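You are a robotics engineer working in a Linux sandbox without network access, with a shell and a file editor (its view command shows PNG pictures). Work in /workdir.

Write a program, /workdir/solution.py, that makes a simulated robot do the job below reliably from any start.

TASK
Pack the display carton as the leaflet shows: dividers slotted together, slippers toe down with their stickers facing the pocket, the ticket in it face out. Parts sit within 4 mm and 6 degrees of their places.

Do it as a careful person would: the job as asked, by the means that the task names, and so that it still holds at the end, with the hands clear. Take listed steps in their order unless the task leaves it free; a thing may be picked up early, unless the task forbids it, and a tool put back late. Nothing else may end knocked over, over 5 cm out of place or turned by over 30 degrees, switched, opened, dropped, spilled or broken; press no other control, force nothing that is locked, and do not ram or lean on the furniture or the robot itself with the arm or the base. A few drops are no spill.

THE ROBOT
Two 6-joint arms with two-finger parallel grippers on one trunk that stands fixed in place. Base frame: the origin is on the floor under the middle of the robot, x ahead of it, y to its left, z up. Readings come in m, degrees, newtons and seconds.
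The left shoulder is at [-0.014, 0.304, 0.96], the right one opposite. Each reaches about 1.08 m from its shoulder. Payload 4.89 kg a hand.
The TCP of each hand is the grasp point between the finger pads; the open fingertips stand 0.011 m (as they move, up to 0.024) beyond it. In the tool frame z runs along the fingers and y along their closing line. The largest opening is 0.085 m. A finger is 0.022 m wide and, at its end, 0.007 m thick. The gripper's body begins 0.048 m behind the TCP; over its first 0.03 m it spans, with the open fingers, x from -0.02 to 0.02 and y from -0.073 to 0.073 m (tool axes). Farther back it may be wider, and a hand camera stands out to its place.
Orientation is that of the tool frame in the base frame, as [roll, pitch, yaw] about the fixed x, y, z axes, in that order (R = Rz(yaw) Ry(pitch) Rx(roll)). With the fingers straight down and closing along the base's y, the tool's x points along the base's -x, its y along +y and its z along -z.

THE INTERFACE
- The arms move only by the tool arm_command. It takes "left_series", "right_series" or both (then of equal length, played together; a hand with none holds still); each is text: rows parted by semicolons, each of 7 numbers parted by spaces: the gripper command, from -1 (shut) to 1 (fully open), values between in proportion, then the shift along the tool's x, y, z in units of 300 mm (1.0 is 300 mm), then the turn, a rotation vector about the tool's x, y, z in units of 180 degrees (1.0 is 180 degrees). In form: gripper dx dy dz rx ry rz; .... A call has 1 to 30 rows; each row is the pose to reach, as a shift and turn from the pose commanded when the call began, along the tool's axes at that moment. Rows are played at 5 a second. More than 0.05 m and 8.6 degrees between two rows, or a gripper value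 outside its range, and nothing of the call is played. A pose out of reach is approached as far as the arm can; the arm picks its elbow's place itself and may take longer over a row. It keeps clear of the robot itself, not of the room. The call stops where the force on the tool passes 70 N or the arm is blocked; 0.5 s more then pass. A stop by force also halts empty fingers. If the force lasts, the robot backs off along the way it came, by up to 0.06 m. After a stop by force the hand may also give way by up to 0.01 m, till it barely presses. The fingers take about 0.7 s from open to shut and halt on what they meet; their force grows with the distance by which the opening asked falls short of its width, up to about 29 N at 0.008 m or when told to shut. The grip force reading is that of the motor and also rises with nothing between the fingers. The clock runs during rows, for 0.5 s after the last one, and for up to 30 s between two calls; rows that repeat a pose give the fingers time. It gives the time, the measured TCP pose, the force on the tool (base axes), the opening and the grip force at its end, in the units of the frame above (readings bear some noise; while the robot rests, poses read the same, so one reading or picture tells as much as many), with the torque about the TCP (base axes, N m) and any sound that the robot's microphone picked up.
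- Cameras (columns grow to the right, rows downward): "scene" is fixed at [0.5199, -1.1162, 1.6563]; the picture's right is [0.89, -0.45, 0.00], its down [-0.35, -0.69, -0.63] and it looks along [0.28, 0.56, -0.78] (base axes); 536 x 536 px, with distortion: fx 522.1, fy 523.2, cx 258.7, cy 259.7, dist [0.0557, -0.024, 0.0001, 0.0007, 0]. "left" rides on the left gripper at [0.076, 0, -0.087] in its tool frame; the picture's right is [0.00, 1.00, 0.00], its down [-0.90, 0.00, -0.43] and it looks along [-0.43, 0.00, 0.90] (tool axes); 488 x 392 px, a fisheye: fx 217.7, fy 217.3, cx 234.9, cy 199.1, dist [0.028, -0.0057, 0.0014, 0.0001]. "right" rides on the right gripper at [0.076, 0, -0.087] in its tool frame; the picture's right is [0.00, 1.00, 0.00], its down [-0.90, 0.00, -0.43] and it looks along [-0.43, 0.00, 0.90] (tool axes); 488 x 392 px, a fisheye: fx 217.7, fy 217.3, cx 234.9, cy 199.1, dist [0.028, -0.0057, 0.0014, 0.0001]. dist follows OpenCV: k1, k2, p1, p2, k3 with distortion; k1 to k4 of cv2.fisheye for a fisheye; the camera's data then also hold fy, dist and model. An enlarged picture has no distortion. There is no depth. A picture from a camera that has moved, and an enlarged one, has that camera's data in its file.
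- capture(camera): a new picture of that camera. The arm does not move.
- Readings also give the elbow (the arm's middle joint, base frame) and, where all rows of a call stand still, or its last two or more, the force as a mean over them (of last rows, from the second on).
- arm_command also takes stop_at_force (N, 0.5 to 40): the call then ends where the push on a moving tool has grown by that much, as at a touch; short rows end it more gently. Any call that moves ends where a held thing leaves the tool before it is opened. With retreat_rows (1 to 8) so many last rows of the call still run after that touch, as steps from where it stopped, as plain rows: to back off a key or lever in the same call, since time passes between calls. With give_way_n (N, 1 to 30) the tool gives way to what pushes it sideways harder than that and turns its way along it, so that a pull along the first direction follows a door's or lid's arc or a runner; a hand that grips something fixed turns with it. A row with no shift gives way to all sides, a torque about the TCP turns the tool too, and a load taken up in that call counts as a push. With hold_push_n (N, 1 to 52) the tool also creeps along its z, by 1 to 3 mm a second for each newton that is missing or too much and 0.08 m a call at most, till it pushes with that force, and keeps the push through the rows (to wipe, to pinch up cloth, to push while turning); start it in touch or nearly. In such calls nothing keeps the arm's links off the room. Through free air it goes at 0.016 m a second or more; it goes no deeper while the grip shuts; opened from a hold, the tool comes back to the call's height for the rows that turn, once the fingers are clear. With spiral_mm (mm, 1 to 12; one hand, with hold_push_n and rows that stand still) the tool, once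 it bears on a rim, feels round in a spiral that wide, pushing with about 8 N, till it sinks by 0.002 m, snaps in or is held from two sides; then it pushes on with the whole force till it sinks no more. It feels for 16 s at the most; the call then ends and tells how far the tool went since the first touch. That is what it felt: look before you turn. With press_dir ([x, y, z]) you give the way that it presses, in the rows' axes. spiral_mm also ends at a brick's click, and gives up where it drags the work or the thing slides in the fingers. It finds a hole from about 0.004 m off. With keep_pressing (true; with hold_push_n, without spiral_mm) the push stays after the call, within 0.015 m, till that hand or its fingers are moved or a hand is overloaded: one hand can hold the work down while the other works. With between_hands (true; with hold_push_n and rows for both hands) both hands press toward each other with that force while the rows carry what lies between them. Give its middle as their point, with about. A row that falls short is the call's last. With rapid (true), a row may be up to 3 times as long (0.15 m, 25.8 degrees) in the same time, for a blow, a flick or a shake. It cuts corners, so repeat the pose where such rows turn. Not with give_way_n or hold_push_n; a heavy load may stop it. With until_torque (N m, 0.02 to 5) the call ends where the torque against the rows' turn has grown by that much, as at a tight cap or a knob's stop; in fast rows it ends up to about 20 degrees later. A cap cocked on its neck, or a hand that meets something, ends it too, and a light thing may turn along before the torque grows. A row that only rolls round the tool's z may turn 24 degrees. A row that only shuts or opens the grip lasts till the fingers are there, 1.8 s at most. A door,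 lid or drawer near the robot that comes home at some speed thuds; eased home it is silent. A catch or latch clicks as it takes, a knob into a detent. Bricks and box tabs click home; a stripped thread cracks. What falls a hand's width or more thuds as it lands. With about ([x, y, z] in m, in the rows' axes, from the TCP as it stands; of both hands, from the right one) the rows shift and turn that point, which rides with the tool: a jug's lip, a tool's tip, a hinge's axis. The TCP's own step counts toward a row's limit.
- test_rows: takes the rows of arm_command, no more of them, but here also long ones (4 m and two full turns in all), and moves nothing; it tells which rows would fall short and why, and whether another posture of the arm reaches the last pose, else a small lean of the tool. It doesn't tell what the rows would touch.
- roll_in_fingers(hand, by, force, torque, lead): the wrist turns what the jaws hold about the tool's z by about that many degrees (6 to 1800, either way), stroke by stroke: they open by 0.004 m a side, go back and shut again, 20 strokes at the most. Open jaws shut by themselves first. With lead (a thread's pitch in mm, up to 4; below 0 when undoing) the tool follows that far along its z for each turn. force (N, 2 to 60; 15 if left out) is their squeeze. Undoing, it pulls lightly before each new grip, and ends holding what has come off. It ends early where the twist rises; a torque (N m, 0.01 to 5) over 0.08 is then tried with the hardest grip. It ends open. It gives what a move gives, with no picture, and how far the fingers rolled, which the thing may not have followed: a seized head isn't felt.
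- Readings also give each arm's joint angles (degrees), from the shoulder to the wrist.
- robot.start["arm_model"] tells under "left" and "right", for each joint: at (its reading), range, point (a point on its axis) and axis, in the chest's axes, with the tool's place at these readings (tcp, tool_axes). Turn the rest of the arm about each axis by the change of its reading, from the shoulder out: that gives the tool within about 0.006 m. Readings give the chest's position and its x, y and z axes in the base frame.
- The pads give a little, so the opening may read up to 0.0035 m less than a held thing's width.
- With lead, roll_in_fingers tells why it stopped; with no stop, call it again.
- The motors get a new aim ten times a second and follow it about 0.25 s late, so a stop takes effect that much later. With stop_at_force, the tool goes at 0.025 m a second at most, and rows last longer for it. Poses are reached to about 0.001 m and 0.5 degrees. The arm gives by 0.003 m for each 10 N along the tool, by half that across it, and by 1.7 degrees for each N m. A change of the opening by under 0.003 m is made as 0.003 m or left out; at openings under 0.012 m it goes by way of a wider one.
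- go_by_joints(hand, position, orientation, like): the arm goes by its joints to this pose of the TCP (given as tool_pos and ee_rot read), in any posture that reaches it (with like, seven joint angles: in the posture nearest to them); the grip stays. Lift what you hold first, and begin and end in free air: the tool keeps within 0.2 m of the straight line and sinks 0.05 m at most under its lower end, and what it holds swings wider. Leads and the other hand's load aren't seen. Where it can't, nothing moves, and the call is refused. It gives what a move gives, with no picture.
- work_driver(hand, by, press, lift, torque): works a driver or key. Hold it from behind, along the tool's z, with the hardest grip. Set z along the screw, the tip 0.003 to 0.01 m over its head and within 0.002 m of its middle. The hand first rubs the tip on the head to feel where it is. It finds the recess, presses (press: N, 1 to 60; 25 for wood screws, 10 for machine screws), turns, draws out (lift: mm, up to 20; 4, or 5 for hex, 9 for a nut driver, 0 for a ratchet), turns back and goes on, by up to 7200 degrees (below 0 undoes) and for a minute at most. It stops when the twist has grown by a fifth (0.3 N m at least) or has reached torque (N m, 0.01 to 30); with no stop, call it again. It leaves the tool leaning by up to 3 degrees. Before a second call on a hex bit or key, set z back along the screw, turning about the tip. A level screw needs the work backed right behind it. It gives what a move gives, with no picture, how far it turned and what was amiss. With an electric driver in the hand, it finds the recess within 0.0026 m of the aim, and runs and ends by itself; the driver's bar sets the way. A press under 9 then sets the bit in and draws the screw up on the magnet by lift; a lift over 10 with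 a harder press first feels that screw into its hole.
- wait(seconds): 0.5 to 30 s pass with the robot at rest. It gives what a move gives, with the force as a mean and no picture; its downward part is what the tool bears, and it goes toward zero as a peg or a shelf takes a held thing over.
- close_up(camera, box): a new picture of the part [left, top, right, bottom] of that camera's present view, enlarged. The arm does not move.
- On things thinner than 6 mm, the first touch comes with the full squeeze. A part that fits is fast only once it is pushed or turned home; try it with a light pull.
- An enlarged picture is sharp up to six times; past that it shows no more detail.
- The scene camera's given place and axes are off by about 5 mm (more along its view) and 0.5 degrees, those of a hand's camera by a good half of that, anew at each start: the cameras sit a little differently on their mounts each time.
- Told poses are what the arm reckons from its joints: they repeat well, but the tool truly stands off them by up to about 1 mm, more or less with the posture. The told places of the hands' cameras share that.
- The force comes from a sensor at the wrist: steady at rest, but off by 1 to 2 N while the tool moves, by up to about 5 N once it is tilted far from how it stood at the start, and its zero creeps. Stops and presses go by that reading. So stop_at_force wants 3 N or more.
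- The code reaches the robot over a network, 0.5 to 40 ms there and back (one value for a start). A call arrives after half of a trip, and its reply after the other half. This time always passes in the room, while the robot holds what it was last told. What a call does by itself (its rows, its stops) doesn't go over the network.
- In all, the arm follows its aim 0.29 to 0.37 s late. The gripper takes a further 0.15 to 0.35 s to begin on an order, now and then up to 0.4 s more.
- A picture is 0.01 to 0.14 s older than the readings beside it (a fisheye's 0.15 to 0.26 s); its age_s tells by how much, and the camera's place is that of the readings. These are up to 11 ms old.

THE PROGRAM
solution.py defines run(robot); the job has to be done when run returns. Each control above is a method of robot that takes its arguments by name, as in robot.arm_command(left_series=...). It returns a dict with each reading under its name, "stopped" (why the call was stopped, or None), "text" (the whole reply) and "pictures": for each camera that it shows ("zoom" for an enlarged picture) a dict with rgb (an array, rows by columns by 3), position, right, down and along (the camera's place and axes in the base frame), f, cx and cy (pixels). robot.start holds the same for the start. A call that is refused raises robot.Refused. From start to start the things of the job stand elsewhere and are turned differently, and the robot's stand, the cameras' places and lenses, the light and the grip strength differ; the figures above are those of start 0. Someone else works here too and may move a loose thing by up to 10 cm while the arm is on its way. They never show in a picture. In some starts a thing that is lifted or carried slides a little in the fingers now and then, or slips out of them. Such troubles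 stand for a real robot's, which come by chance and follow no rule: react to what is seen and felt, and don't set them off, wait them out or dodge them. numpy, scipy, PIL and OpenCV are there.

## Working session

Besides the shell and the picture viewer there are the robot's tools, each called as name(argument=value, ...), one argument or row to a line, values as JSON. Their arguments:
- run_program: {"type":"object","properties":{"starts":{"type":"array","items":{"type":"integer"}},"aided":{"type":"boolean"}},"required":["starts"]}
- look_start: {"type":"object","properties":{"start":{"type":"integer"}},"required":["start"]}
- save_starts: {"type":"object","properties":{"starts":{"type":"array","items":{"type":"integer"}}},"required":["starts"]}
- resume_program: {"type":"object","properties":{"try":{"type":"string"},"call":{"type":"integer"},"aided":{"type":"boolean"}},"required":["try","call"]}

Start 0 reads:
t: 0.0
left_tool_pos: [0.4739, -0.0035, 1.1119]
left_ee_rot: [-179.9, 0.2, 179.9]
left_force: [0.0, 0.0, 0.0]
left_ft_torque: [0.0, 0.0, 0.0]
left_opening: 0.0851
left_grasp_force: 0.1
left_joint angles: [32.6, 11.5, 0.0, 81.9, 93.6, 90.0, 32.5]
left_elbow: [0.1271, 0.369, 1.3771]
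right_tool_pos: [0.4468, -0.4399, 1.0679]
right_ee_rot: [180.0, 0.0, -180.0]
right_force: [0.0, 0.0, 0.0]
right_ft_torque: [0.0, 0.0, 0.0]
right_opening: 0.0851
right_grasp_force: 0.1
right_joint angles: [-23.2, -17.0, 0.0, 115.3, 98.3, 90.0, -23.1]
right_elbow: [-0.0521, -0.3648, 1.3661]
chest position: [-0.0, 0.0, 0.9599]
chest axes: [[1.0, 0.0, 0.0], [0.0, 1.0, 0.0], [0.0, 0.0, 1.0]]
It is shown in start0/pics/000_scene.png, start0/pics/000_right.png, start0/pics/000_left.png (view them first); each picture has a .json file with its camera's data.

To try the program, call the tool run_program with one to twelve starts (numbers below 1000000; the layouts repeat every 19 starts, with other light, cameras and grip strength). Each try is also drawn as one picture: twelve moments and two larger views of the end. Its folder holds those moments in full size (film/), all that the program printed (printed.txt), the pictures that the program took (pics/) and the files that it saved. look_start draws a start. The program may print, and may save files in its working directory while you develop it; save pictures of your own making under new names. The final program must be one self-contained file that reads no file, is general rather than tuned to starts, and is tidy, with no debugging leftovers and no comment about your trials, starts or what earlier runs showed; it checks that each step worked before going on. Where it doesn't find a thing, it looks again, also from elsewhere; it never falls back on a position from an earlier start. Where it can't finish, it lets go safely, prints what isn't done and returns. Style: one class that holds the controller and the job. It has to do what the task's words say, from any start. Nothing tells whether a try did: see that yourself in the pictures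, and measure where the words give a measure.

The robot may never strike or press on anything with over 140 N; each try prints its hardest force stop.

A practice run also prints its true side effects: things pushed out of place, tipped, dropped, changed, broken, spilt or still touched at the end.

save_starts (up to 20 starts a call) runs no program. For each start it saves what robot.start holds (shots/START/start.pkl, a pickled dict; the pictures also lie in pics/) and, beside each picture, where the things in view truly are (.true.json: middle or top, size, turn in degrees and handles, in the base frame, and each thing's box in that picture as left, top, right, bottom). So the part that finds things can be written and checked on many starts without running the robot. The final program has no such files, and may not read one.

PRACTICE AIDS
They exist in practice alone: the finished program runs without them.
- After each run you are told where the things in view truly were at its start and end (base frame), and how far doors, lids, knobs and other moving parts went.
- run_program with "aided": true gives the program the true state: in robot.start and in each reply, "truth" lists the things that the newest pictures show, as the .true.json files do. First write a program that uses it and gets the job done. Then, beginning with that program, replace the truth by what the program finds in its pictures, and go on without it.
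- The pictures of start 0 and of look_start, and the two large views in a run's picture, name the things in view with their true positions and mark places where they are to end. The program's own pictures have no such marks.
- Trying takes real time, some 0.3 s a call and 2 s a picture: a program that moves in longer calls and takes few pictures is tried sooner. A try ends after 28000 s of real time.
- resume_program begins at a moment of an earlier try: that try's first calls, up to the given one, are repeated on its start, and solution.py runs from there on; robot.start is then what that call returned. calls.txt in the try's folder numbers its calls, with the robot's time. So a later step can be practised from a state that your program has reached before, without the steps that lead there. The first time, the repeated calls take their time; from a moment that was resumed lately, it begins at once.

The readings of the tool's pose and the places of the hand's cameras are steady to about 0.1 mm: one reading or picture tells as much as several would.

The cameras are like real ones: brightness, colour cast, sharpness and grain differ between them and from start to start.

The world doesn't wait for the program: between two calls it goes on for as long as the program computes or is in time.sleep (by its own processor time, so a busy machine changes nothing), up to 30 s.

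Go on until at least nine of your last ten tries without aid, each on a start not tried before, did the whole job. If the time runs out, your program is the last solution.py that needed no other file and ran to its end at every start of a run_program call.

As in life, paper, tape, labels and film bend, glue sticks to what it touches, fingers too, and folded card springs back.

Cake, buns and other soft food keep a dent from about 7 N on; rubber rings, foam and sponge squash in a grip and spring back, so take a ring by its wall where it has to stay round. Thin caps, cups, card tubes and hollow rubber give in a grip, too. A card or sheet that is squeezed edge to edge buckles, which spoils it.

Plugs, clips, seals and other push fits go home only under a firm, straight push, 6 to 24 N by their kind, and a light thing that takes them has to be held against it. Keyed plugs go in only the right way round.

```bash
cd /workdir && ls -laR . | head -50 && for f in start0/pics/*.json; do echo $f; cat $f; echo; done; nproc; free -g; python3 -V
```

```text
.:
total 16
drwxr-xr-x  4 agent agent 4096 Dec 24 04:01 .
drwxr-xr-x 22 root  root  4096 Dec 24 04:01 ..
drwxr-xr-x  2 agent agent 4096 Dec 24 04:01 pics
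drwxr-xr-x  3 agent agent 4096 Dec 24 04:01 start0

./pics:
total 8
drwxr-xr-x 2 agent agent 4096 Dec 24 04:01 .
drwxr-xr-x 4 agent agent 4096 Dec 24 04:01 ..

./start0:
total 12
drwxr-xr-x 3 agent agent 4096 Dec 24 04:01 .
drwxr-xr-x 4 agent agent 4096 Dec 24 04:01 ..
drwxr-xr-x 2 agent agent 4096 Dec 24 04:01 pics

./start0/pics:
total 1032
drwxr-xr-x 2 agent agent   4096 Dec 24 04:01 .
drwxr-xr-x 3 agent agent   4096 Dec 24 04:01 ..
-rw-r--r-- 1 agent agent    272 Jan  1  1970 000_left.json
-rw-r--r-- 1 agent agent 268764 Jan  1  1970 000_left.png
-rw-r--r-- 1 agent agent    269 Jan  1  1970 000_right.json
-rw-r--r-- 1 agent agent 324702 Jan  1  1970 000_right.png
-rw-r--r-- 1 agent agent    276 Jan  1  1970 000_scene.json
-rw-r--r-- 1 agent agent 434343 Jan  1  1970 000_scene.png
start0/pics/000_left.json
{"position": [0.3978, -0.0041, 1.1989], "right": [0.0009, 1.0, -0.0024], "down": [0.9014, 0.0002, 0.4332], "along": [0.4332, -0.0026, -0.9014], "f": 217.7, "cx": 234.9, "cy": 199.1, "fy": 217.3, "dist": [0.028, -0.0057, 0.0014, 0.0001], "model": "fisheye", "age_s": 0.225}
start0/pics/000_right.json
{"position": [0.3708, -0.4402, 1.1543], "right": [0.0003, 1.0, -0.0006], "down": [0.9028, 0.0, 0.4302], "along": [0.4302, -0.0007, -0.9028], "f": 217.7, "cx": 234.9, "cy": 199.1, "fy": 217.3, "dist": [0.028, -0.0057, 0.0014, 0.0001], "model": "fisheye", "age_s": 0.213}
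start0/pics/000_scene.json
{"position": [0.5199, -1.1162, 1.6563], "right": [0.8938, -0.4484, 0.0], "down": [-0.3483, -0.6944, -0.6297], "along": [0.2823, 0.5628, -0.7769], "f": 522.1, "cx": 258.7, "cy": 259.7, "fy": 523.2, "dist": [0.0557, -0.024, 0.0001, 0.0007, 0], "model": "radial", "age_s": 0.074}
2
               total        used        free      shared  buff/cache   available
Mem:               3           0           3           0           0           3
Swap:              0           0           0
Python 3.13.15
```

View /workdir/start0/pics/000_scene.png

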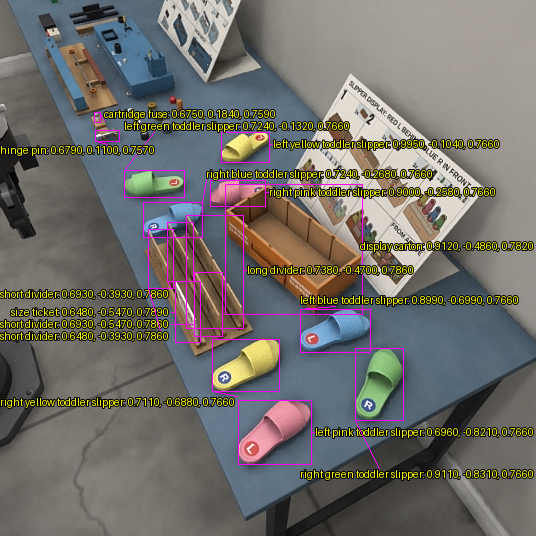

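View /workdir/start0/pics/000_right.png

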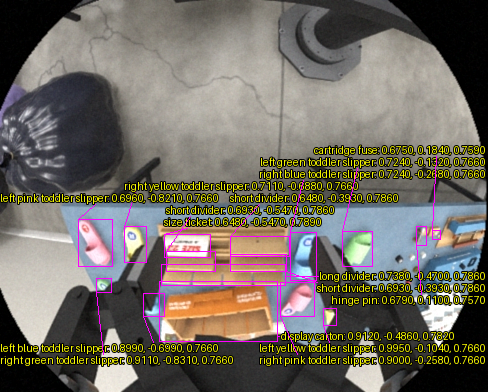

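View /workdir/start0/pics/000_left.png

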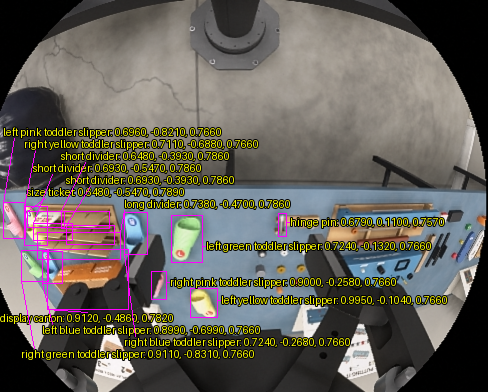

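save_starts(
  starts=[0,1,2,3,4,5,6,7,8,9,10,11,12,13,14,15,16,17,18],
)

```text
shots/0: start.pkl, pics/000_scene.true.json, pics/000_right.true.json, pics/000_left.true.json
shots/1: start.pkl, pics/000_scene.true.json, pics/000_right.true.json, pics/000_left.true.json
shots/2: start.pkl, pics/000_scene.true.json, pics/000_right.true.json, pics/000_left.true.json
shots/3: start.pkl, pics/000_scene.true.json, pics/000_right.true.json, pics/000_left.true.json
shots/4: start.pkl, pics/000_scene.true.json, pics/000_right.true.json, pics/000_left.true.json
shots/5: start.pkl, pics/000_scene.true.json, pics/000_right.true.json, pics/000_left.true.json
shots/6: start.pkl, pics/000_scene.true.json, pics/000_right.true.json, pics/000_left.true.json
shots/7: start.pkl, pics/000_scene.true.json, pics/000_right.true.json, pics/000_left.true.json
shots/8: start.pkl, pics/000_scene.true.json, pics/000_right.true.json, pics/000_left.true.json
shots/9: start.pkl, pics/000_scene.true.json, pics/000_right.true.json, pics/000_left.true.json
shots/10: start.pkl, pics/000_scene.true.json, pics/000_right.true.json, pics/000_left.true.json
shots/11: start.pkl, pics/000_scene.true.json, pics/000_right.true.json, pics/000_left.true.json
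shots/12: start.pkl, pics/000_scene.true.json, pics/000_right.true.json, pics/000_left.true.json
shots/13: start.pkl, pics/000_scene.true.json, pics/000_right.true.json, pics/000_left.true.json
shots/14: start.pkl, pics/000_scene.true.json, pics/000_right.true.json, pics/000_left.true.json
shots/15: start.pkl, pics/000_scene.true.json, pics/000_right.true.json, pics/000_left.true.json
shots/16: start.pkl, pics/000_scene.true.json, pics/000_right.true.json, pics/000_left.true.json
shots/17: start.pkl, pics/000_scene.true.json, pics/000_right.true.json, pics/000_left.true.json
shots/18: start.pkl, pics/000_scene.true.json, pics/000_right.true.json, pics/000_left.true.json
```

```bash
cd /workdir && ls -R shots/0; python3 -c "
import json,pickle
d=json.load(open('shots/0/pics/000_scene.true.json'))
print(type(d))
for t in (d if isinstance(d,list) else d.items()): print(t)
s=pickle.load(open('shots/0/start.pkl','rb'))
for k,v in s.items():
    if k!='pictures': print(k,repr(v))
for k,v in s['pictures'].items(): print(k,{a:(b if a!='rgb' else b.shape) for a,b in v.items()})
"; pip list 2>/dev/null
```

```text
shots/0:
pics
start.pkl

shots/0/pics:
000_left.json
000_left.png
000_left.true.json
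000_right.json
000_right.png
000_right.true.json
000_scene.json
000_scene.png
000_scene.true.json
<class 'dict'>
('time_s', 0.0)
('things', [{'name': 'display carton', 'centre': [0.912, -0.486, 0.782], 'size': [0.287, 0.135, 0.085], 'yaw': -76.0, 'tilt': 0, 'foot_top_z': [0.74, 0.825], 'box': [225, 184, 362, 314]}, {'name': 'long divider', 'centre': [0.738, -0.47, 0.786], 'size': [0.279, 0.003, 0.076], 'yaw': -90.0, 'tilt': 0, 'foot_top_z': [0.748, 0.824], 'box': [186, 215, 243, 328]}, {'name': 'size ticket', 'centre': [0.648, -0.547, 0.789], 'size': [0.1, 0.003, 0.082], 'yaw': -90.0, 'tilt': 0, 'foot_top_z': [0.748, 0.83], 'box': [175, 281, 200, 342]}, {'name': 'short divider', 'centre': [0.693, -0.393, 0.786], 'size': [0.119, 0.003, 0.076], 'yaw': -90.0, 'tilt': 0, 'foot_top_z': [0.748, 0.824], 'box': [167, 222, 193, 281]}, {'name': 'short divider', 'centre': [0.693, -0.547, 0.786], 'size': [0.119, 0.003, 0.076], 'yaw': -90.0, 'tilt': 0, 'foot_top_z': [0.748, 0.824], 'box': [194, 272, 222, 336]}, {'name': 'short divider', 'centre': [0.648, -0.393, 0.786], 'size': [0.119, 0.003, 0.076], 'yaw': -90.0, 'tilt': 0, 'foot_top_z': [0.748, 0.824], 'box': [148, 229, 173, 288]}, {'name': 'left yellow toddler slipper', 'centre': [0.995, -0.104, 0.766], 'size': [0.062, 0.151, 0.052], 'yaw': 106.0, 'tilt': 0, 'foot_top_z': [0.74, 0.792], 'box': [221, 132, 269, 162]}, {'name': 'right yellow toddler slipper', 'centre': [0.711, -0.688, 0.766], 'size': [0.062, 0.151, 0.052], 'yaw': -86.0, 'tilt': 0, 'foot_top_z': [0.74, 0.792], 'box': [212, 339, 279, 391]}, {'name': 'left pink toddler slipper', 'centre': [0.696, -0.821, 0.766], 'size': [0.062, 0.151, 0.052], 'yaw': -77.0, 'tilt': 0, 'foot_top_z': [0.74, 0.792], 'box': [238, 400, 311, 464]}, {'name': 'right pink toddler slipper', 'centre':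 [0.9, -0.258, 0.766], 'size': [0.062, 0.151, 0.052], 'yaw': 71.0, 'tilt': 0, 'foot_top_z': [0.74, 0.792], 'box': [210, 180, 265, 206]}, {'name': 'left blue toddler slipper', 'centre': [0.899, -0.699, 0.766], 'size': [0.062, 0.151, 0.052], 'yaw': -93.0, 'tilt': 0, 'foot_top_z': [0.74, 0.792], 'box': [300, 309, 370, 352]}, {'name': 'right blue toddler slipper', 'centre': [0.724, -0.268, 0.766], 'size': [0.062, 0.151, 0.052], 'yaw': -91.0, 'tilt': 0, 'foot_top_z': [0.74, 0.792], 'box': [143, 202, 202, 237]}, {'name': 'left green toddler slipper', 'centre': [0.724, -0.132, 0.766], 'size': [0.062, 0.151, 0.052], 'yaw': 70.0, 'tilt': 0, 'foot_top_z': [0.74, 0.792], 'box': [124, 170, 184, 197]}, {'name': 'right green toddler slipper', 'centre': [0.911, -0.831, 0.766], 'size': [0.062, 0.151, 0.052], 'yaw': -58.0, 'tilt': 0, 'foot_top_z': [0.74, 0.792], 'box': [355, 348, 403, 420]}, {'name': 'hinge pin', 'centre': [0.679, 0.11, 0.757], 'size': [0.016, 0.061, 0.016], 'yaw': -90.0, 'tilt': 0, 'foot_top_z': [0.749, 0.765], 'box': [95, 130, 119, 141]}, {'name': 'cartridge fuse', 'centre': [0.675, 0.184, 0.759], 'size': [0.01, 0.01, 0.038], 'yaw': -90.0, 'tilt': 0, 'foot_top_z': [0.74, 0.778], 'box': [94, 112, 100, 122]}])
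stopped None
text 't: 0.0\nleft_tool_pos: [0.4739, -0.0035, 1.1119]\nleft_ee_rot: [-179.9, 0.2, 179.9]\nleft_force: [0.0, 0.0, 0.0]\nleft_ft_torque: [0.0, 0.0, 0.0]\nleft_opening: 0.0851\nleft_grasp_force: 0.1\nleft_joint angles: [32.6, 11.5, 0.0, 81.9, 93.6, 90.0, 32.5]\nleft_elbow: [0.1271, 0.369, 1.3771]\nright_tool_pos: [0.4468, -0.4399, 1.0679]\nright_ee_rot: [180.0, 0.0, -180.0]\nright_force: [0.0, 0.0, 0.0]\nright_ft_torque: [0.0, 0.0, 0.0]\nright_opening: 0.0851\nright_grasp_force: 0.1\nright_joint angles: [-23.2, -17.0, 0.0, 115.3, 98.3, 90.0, -23.1]\nright_elbow: [-0.0521, -0.3648, 1.3661]\nchest position: [-0.0, 0.0, 0.9599]\nchest axes: [[1.0, 0.0, 0.0], [0.0, 1.0, 0.0], [0.0, 0.0, 1.0]]'
t 0.0
left_tool_pos [0.4739, -0.0035, 1.1119]
left_ee_rot [-179.9, 0.2, 179.9]
left_force [0.0, 0.0, 0.0]
left_ft_torque [0.0, 0.0, 0.0]
left_opening 0.0851
left_grasp_force 0.1
left_joint angles [32.6, 11.5, 0.0, 81.9, 93.6, 90.0, 32.5]
left_elbow [0.1271, 0.369, 1.3771]
right_tool_pos [0.4468, -0.4399, 1.0679]
right_ee_rot [180.0, 0.0, -180.0]
right_force [0.0, 0.0, 0.0]
right_ft_torque [0.0, 0.0, 0.0]
right_opening 0.0851
right_grasp_force 0.1
right_joint angles [-23.2, -17.0, 0.0, 115.3, 98.3, 90.0, -23.1]
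right_elbow [-0.0521, -0.3648, 1.3661]
chest position [-0.0, 0.0, 0.9599]
chest axes [[1.0, 0.0, 0.0], [0.0, 1.0, 0.0], [0.0, 0.0, 1.0]]
arm_model {'left': {'at': [32.57, 11.47, 0.0, 81.9, 93.59, 89.99, 32.49], 'range': [[-170.0, 170.0], [-95.0, 112.0], [0.0, 0.0], [2.0, 164.0], [-66.0, 273.0], [-170.0, 170.0], [-175.0, 175.0]], 'point': [[0.06, 0.42, 0.0], [-0.0143, 0.3037, 0.0], [-0.0143, 0.3037, 0.0], [0.1275, 0.3686, 0.4165], [0.4572, 0.1579, 0.3935], [0.3889, 0.0509, 0.3935], [0.4735, -0.0031, 0.2939]], 'axis': [[0.0, 0.0, -1.0], [0.5383, 0.8427, 0.0], [0.0, 0.0, 0.0], [0.5383, 0.8427, 0.0], [-0.5383, -0.8427, 0.0], [0.8427, -0.5383, 0.004], [-0.0033, 0.0022, 1.0]], 'slides': [False, False, False, False, False, False, False], 'tcp': [0.474, -0.0035, 0.1518], 'tool_axes': [[-1.0, 0.0013, -0.0033], [0.0013, 1.0, -0.0022], [0.0033, -0.0022, -1.0]]}, 'right': {'at': [-23.17, -17.01, 0.0, 115.29, 98.29, 90.0, -23.14], 'range': [[-170.0, 170.0], [-95.0, 112.0], [0.0, 0.0], [2.0, 164.0], [-66.0, 273.0], [-170.0, 170.0], [-175.0, 175.0]], 'point': [[0.06, -0.42, 0.0], [0.1143, -0.2931, 0.0], [0.1143, -0.2931, 0.0], [-0.0516, -0.3646, 0.4064], [0.3051, -0.5173, 0.35], [0.355, -0.4005, 0.35], [0.447, -0.4399, 0.25]], 'axis': [[0.0, 0.0, 1.0], [0.3934, 0.9194, 0.0], [0.0, 0.0, 0.0], [0.3934, 0.9194, 0.0], [-0.3934, -0.9194, 0.0], [-0.9194, 0.3934, -0.0003], [0.0002, -0.0001, -1.0]], 'slides': [False, False, False, False, False, False, False], 'tcp': [0.447, -0.4399, 0.108], 'tool_axes': [[-1.0, 0.0005, -0.0002], [0.0005, 1.0, -0.0001], [0.0002, -0.0001, -1.0]]}}
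scene {'position': array([ 0.5199, -1.1162,  1.6563]), 'right': array([ 0.8938, -0.4484,  0.    ]), 'down': array([-0.3483, -0.6944, -0.6297]), 'along': array([ 0.2823,  0.5628, -0.7769]), 'f': 522.1, 'cx': 258.7, 'cy': 259.7, 'fy': 523.2, 'dist': array([ 0.0557, -0.024 ,  0.0001,  0.0007,  0.    ]), 'model': 'radial', 'age_s': 0.074, 'rgb': (536, 536, 3)}
right {'position': array([ 0.3708, -0.4402,  1.1543]), 'right': array([ 3.e-04,  1.e+00, -6.e-04]), 'down': array([0.9028, 0.    , 0.4302]), 'along': array([ 4.302e-01, -7.000e-04, -9.028e-01]), 'f': 217.7, 'cx': 234.9, 'cy': 199.1, 'fy': 217.3, 'dist': array([ 0.028 , -0.0057,  0.0014,  0.0001]), 'model': 'fisheye', 'age_s': 0.213, 'rgb': (392, 488, 3)}
left {'position': array([ 0.3978, -0.0041,  1.1989]), 'right': array([ 9.0e-04,  1.0e+00, -2.4e-03]), 'down': array([9.014e-01, 2.000e-04, 4.332e-01]), 'along': array([ 0.4332, -0.0026, -0.9014]), 'f': 217.7, 'cx': 234.9, 'cy': 199.1, 'fy': 217.3, 'dist': array([ 0.028 , -0.0057,  0.0014,  0.0001]), 'model': 'fisheye', 'age_s': 0.225, 'rgb': (392, 488, 3)}
```

```bash
cd /workdir && mkdir -p dev && python3 -c "
from PIL import Image
for n,rng in enumerate([range(0,6),range(6,12),range(12,19)]):
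    rng=list(rng)
    W=Image.new('RGB',(536*(4 if len(rng)>6 else 3),536*2))
    c=4 if len(rng)>6 else 3
    for i,s in enumerate(rng):
        W.paste(Image.open(f'shots/{s}/pics/000_scene.png'),(536*(i%c),536*(i//c)))
    W.save(f'dev/m{n}.png')
"
python3 -c "
import json,pickle
for s in range(19):
    d=json.load(open(f'shots/{s}/pics/000_scene.true.json'))
    st=pickle.load(open(f'shots/{s}/start.pkl','rb'))
    print(s,st['left_tool_pos'],st['right_tool_pos'],st['chest position'],st['pictures']['scene']['position'],st['pictures']['scene']['rgb'].shape, [k for k in d if k not in('things','time_s')])
    for t in d['things']:
        if any(k in t['name'] for k in ['carton','long','ticket']): print('   ',t['name'],t['centre'],t['size'],t['yaw'],t['foot_top_z'])
"
```

```text
0 [0.4739, -0.0035, 1.1119] [0.4468, -0.4399, 1.0679] [-0.0, 0.0, 0.9599] [ 0.5199 -1.1162  1.6563] (536, 536, 3) []
    display carton [0.912, -0.486, 0.782] [0.287, 0.135, 0.085] -76.0 [0.74, 0.825]
    long divider [0.738, -0.47, 0.786] [0.279, 0.003, 0.076] -90.0 [0.748, 0.824]
    size ticket [0.648, -0.547, 0.789] [0.1, 0.003, 0.082] -90.0 [0.748, 0.83]
1 [0.557, 0.0584, 1.0218] [0.5281, -0.3706, 1.038] [0.0001, 0.0001, 0.96] [ 0.3646 -0.93    1.675 ] (536, 536, 3) []
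    display carton [0.899, -0.427, 0.782] [0.287, 0.135, 0.085] -79.0 [0.74, 0.825]
    long divider [0.738, -0.42, 0.786] [0.279, 0.003, 0.076] -90.0 [0.748, 0.824]
    size ticket [0.648, -0.497, 0.789] [0.1, 0.003, 0.082] -90.0 [0.748, 0.83]
2 [0.5573, 0.0596, 1.0905] [0.6004, -0.4342, 1.0262] [0.0002, -0.0, 0.96] [ 0.4113 -1.1618  1.443 ] (536, 536, 3) []
    display carton [0.905, -0.449, 0.782] [0.287, 0.135, 0.085] -90.0 [0.74, 0.825]
    long divider [0.738, -0.42, 0.786] [0.279, 0.003, 0.076] -90.0 [0.748, 0.824]
    size ticket [0.648, -0.497, 0.789] [0.1, 0.003, 0.082] -90.0 [0.748, 0.83]
3 [0.5558, 0.0694, 1.0285] [0.5284, -0.3751, 1.0305] [-0.0001, 0.0, 0.9599] [ 0.4836 -1.1297  1.5027] (536, 536, 3) []
    display carton [0.867, -0.401, 0.782] [0.287, 0.135, 0.085] -92.0 [0.74, 0.825]
    long divider [0.738, -0.42, 0.786] [0.279, 0.003, 0.076] -90.0 [0.748, 0.824]
    size ticket [0.648, -0.497, 0.789] [0.1, 0.003, 0.082] -90.0 [0.748, 0.83]
4 [0.4707, 0.0552, 1.1111] [0.6215, -0.4342, 1.0648] [-0.0002, -0.0001, 0.96] [0.3969 0.3577 2.0039] (536, 536, 3) []
    display carton [0.885, -0.406, 0.782] [0.287, 0.135, 0.085] -70.0 [0.74, 0.825]
    long divider [0.738, -0.42, 0.786] [0.279, 0.003, 0.076] -90.0 [0.748, 0.824]
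    size ticket [0.648, -0.497, 0.789] [0.1, 0.003, 0.082] -90.0 [0.748, 0.83]
5 [0.5597, -0.0157, 1.0341] [0.4994, -0.4445, 1.0762] [-0.0001, -0.0, 0.96] [ 0.2415 -1.1142  1.4484] (536, 536, 3) []
    display carton [0.897, -0.443, 0.782] [0.287, 0.135, 0.085] 88.0 [0.74, 0.825]
    long divider [0.738, -0.47, 0.786] [0.279, 0.003, 0.076] -90.0 [0.748, 0.824]
    size ticket [0.648, -0.547, 0.789] [0.1, 0.003, 0.082] -90.0 [0.748, 0.83]
6 [0.6429, 0.0713, 1.0104] [0.4945, -0.4394, 1.1057] [0.0001, -0.0002, 0.96] [ 0.3898 -0.8666  1.7226] (536, 536, 3) []
    display carton [0.908, -0.442, 0.782] [0.287, 0.135, 0.085] -85.0 [0.74, 0.825]
    long divider [0.738, -0.42, 0.786] [0.279, 0.003, 0.076] -90.0 [0.748, 0.824]
    size ticket [0.648, -0.497, 0.789] [0.1, 0.003, 0.082] -90.0 [0.748, 0.83]
7 [0.4735, 0.0315, 1.1039] [0.554, -0.5516, 1.08] [0.0001, -0.0, 0.9599] [ 0.5119 -1.1704  1.5064] (536, 536, 3) []
    display carton [0.905, -0.43, 0.782] [0.287, 0.135, 0.085] -95.0 [0.74, 0.825]
    long divider [0.738, -0.42, 0.786] [0.279, 0.003, 0.076] -90.0 [0.748, 0.824]
    size ticket [0.648, -0.497, 0.789] [0.1, 0.003, 0.082] -90.0 [0.748, 0.83]
8 [0.6446, 0.0547, 1.0156] [0.5791, -0.4172, 1.0755] [0.0001, 0.0003, 0.9599] [ 0.4428 -1.1386  1.5064] (536, 536, 3) []
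    display carton [0.935, -0.472, 0.782] [0.287, 0.135, 0.085] -93.0 [0.74, 0.825]
    long divider [0.788, -0.47, 0.786] [0.279, 0.003, 0.076] -90.0 [0.748, 0.824]
    size ticket [0.698, -0.547, 0.789] [0.1, 0.003, 0.082] -90.0 [0.748, 0.83]
9 [0.5604, -0.0124, 1.0637] [0.6375, -0.4898, 1.0175] [0.0, 0.0001, 0.9598] [ 0.336  -1.5707  1.5829] (536, 536, 3) []
    display carton [0.878, -0.474, 0.782] [0.287, 0.135, 0.085] -83.0 [0.74, 0.825]
    long divider [0.738, -0.47, 0.786] [0.279, 0.003, 0.076] -90.0 [0.748, 0.824]
    size ticket [0.648, -0.547, 0.789] [0.1, 0.003, 0.082] -90.0 [0.748, 0.83]
10 [0.5597, 0.0283, 1.0768] [0.5412, -0.3846, 1.083] [0.0, -0.0001, 0.96] [ 0.3661 -1.1233  1.5581] (536, 536, 3) []
    display carton [0.876, -0.428, 0.782] [0.287, 0.135, 0.085] -82.0 [0.74, 0.825]
    long divider [0.738, -0.42, 0.786] [0.279, 0.003, 0.076] -90.0 [0.748, 0.824]
    size ticket [0.648, -0.497, 0.789] [0.1, 0.003, 0.082] -90.0 [0.748, 0.83]
11 [0.6049, 0.1554, 1.0574] [0.5149, -0.4445, 1.0715] [-0.0, -0.0, 0.9601] [ 0.3833 -1.0789  1.5081] (536, 536, 3) []
    display carton [0.949, -0.376, 0.782] [0.287, 0.135, 0.085] -94.0 [0.74, 0.825]
    long divider [0.788, -0.42, 0.786] [0.279, 0.003, 0.076] -90.0 [0.748, 0.824]
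    size ticket [0.698, -0.497, 0.789] [0.1, 0.003, 0.082] -90.0 [0.748, 0.83]
12 [0.589, 0.0727, 1.0222] [0.5706, -0.4568, 1.1077] [-0.0001, 0.0, 0.96] [ 0.6024 -1.2549  1.5226] (536, 536, 3) []
    display carton [0.913, -0.453, 0.782] [0.287, 0.135, 0.085] -88.0 [0.74, 0.825]
    long divider [0.738, -0.47, 0.786] [0.279, 0.003, 0.076] -90.0 [0.748, 0.824]
    size ticket [0.648, -0.547, 0.789] [0.1, 0.003, 0.082] -90.0 [0.748, 0.83]
13 [0.555, 0.0767, 1.0507] [0.461, -0.4062, 1.1002] [0.0, 0.0001, 0.96] [0.34   0.1127 1.6456] (536, 536, 3) []
    display carton [0.878, -0.404, 0.782] [0.287, 0.135, 0.085] -103.0 [0.74, 0.825]
    long divider [0.738, -0.42, 0.786] [0.279, 0.003, 0.076] -90.0 [0.748, 0.824]
    size ticket [0.648, -0.497, 0.789] [0.1, 0.003, 0.082] -90.0 [0.748, 0.83]
14 [0.5598, 0.0278, 1.0825] [0.5796, -0.4712, 1.0555] [0.0, 0.0, 0.9602] [ 0.1098 -0.9326  1.435 ] (536, 536, 3) []
    display carton [0.883, -0.429, 0.782] [0.287, 0.135, 0.085] -83.0 [0.74, 0.825]
    long divider [0.738, -0.42, 0.786] [0.279, 0.003, 0.076] -90.0 [0.748, 0.824]
    size ticket [0.648, -0.497, 0.789] [0.1, 0.003, 0.082] -90.0 [0.748, 0.83]
15 [0.5602, 0.005, 1.0664] [0.5303, -0.414, 1.0682] [-0.0, -0.0001, 0.9599] [ 0.5089 -1.161   1.5131] (536, 536, 3) []
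    display carton [0.906, -0.431, 0.782] [0.287, 0.135, 0.085] -96.0 [0.74, 0.825]
    long divider [0.738, -0.42, 0.786] [0.279, 0.003, 0.076] -90.0 [0.748, 0.824]
    size ticket [0.648, -0.497, 0.789] [0.1, 0.003, 0.082] -90.0 [0.748, 0.83]
16 [0.5596, 0.0239, 1.0281] [0.4463, -0.4118, 1.1035] [0.0001, 0.0, 0.9601] [ 0.2045 -0.9918  1.5422] (536, 536, 3) []
    display carton [0.894, -0.441, 0.782] [0.287, 0.135, 0.085] -83.0 [0.74, 0.825]
    long divider [0.738, -0.42, 0.786] [0.279, 0.003, 0.076] -90.0 [0.748, 0.824]
    size ticket [0.648, -0.497, 0.789] [0.1, 0.003, 0.082] -90.0 [0.748, 0.83]
17 [0.6513, 0.053, 1.0148] [0.6131, -0.4293, 1.0387] [0.0001, -0.0, 0.96] [0.5522 0.2093 1.7265] (536, 536, 3) []
    display carton [0.863, -0.386, 0.782] [0.287, 0.135, 0.085] -98.0 [0.74, 0.825]
    long divider [0.738, -0.37, 0.786] [0.279, 0.003, 0.076] -90.0 [0.748, 0.824]
    size ticket [0.648, -0.447, 0.789] [0.1, 0.003, 0.082] -90.0 [0.748, 0.83]
18 [0.6071, 0.1045, 1.0737] [0.5789, -0.508, 1.1126] [-0.0002, -0.0, 0.9601] [0.4493 0.1026 1.7641] (536, 536, 3) []
    display carton [0.895, -0.44, 0.782] [0.287, 0.135, 0.085] -91.0 [0.74, 0.825]
    long divider [0.738, -0.47, 0.786] [0.279, 0.003, 0.076] -90.0 [0.748, 0.824]
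    size ticket [0.648, -0.547, 0.789] [0.1, 0.003, 0.082] -90.0 [0.748, 0.83]
```

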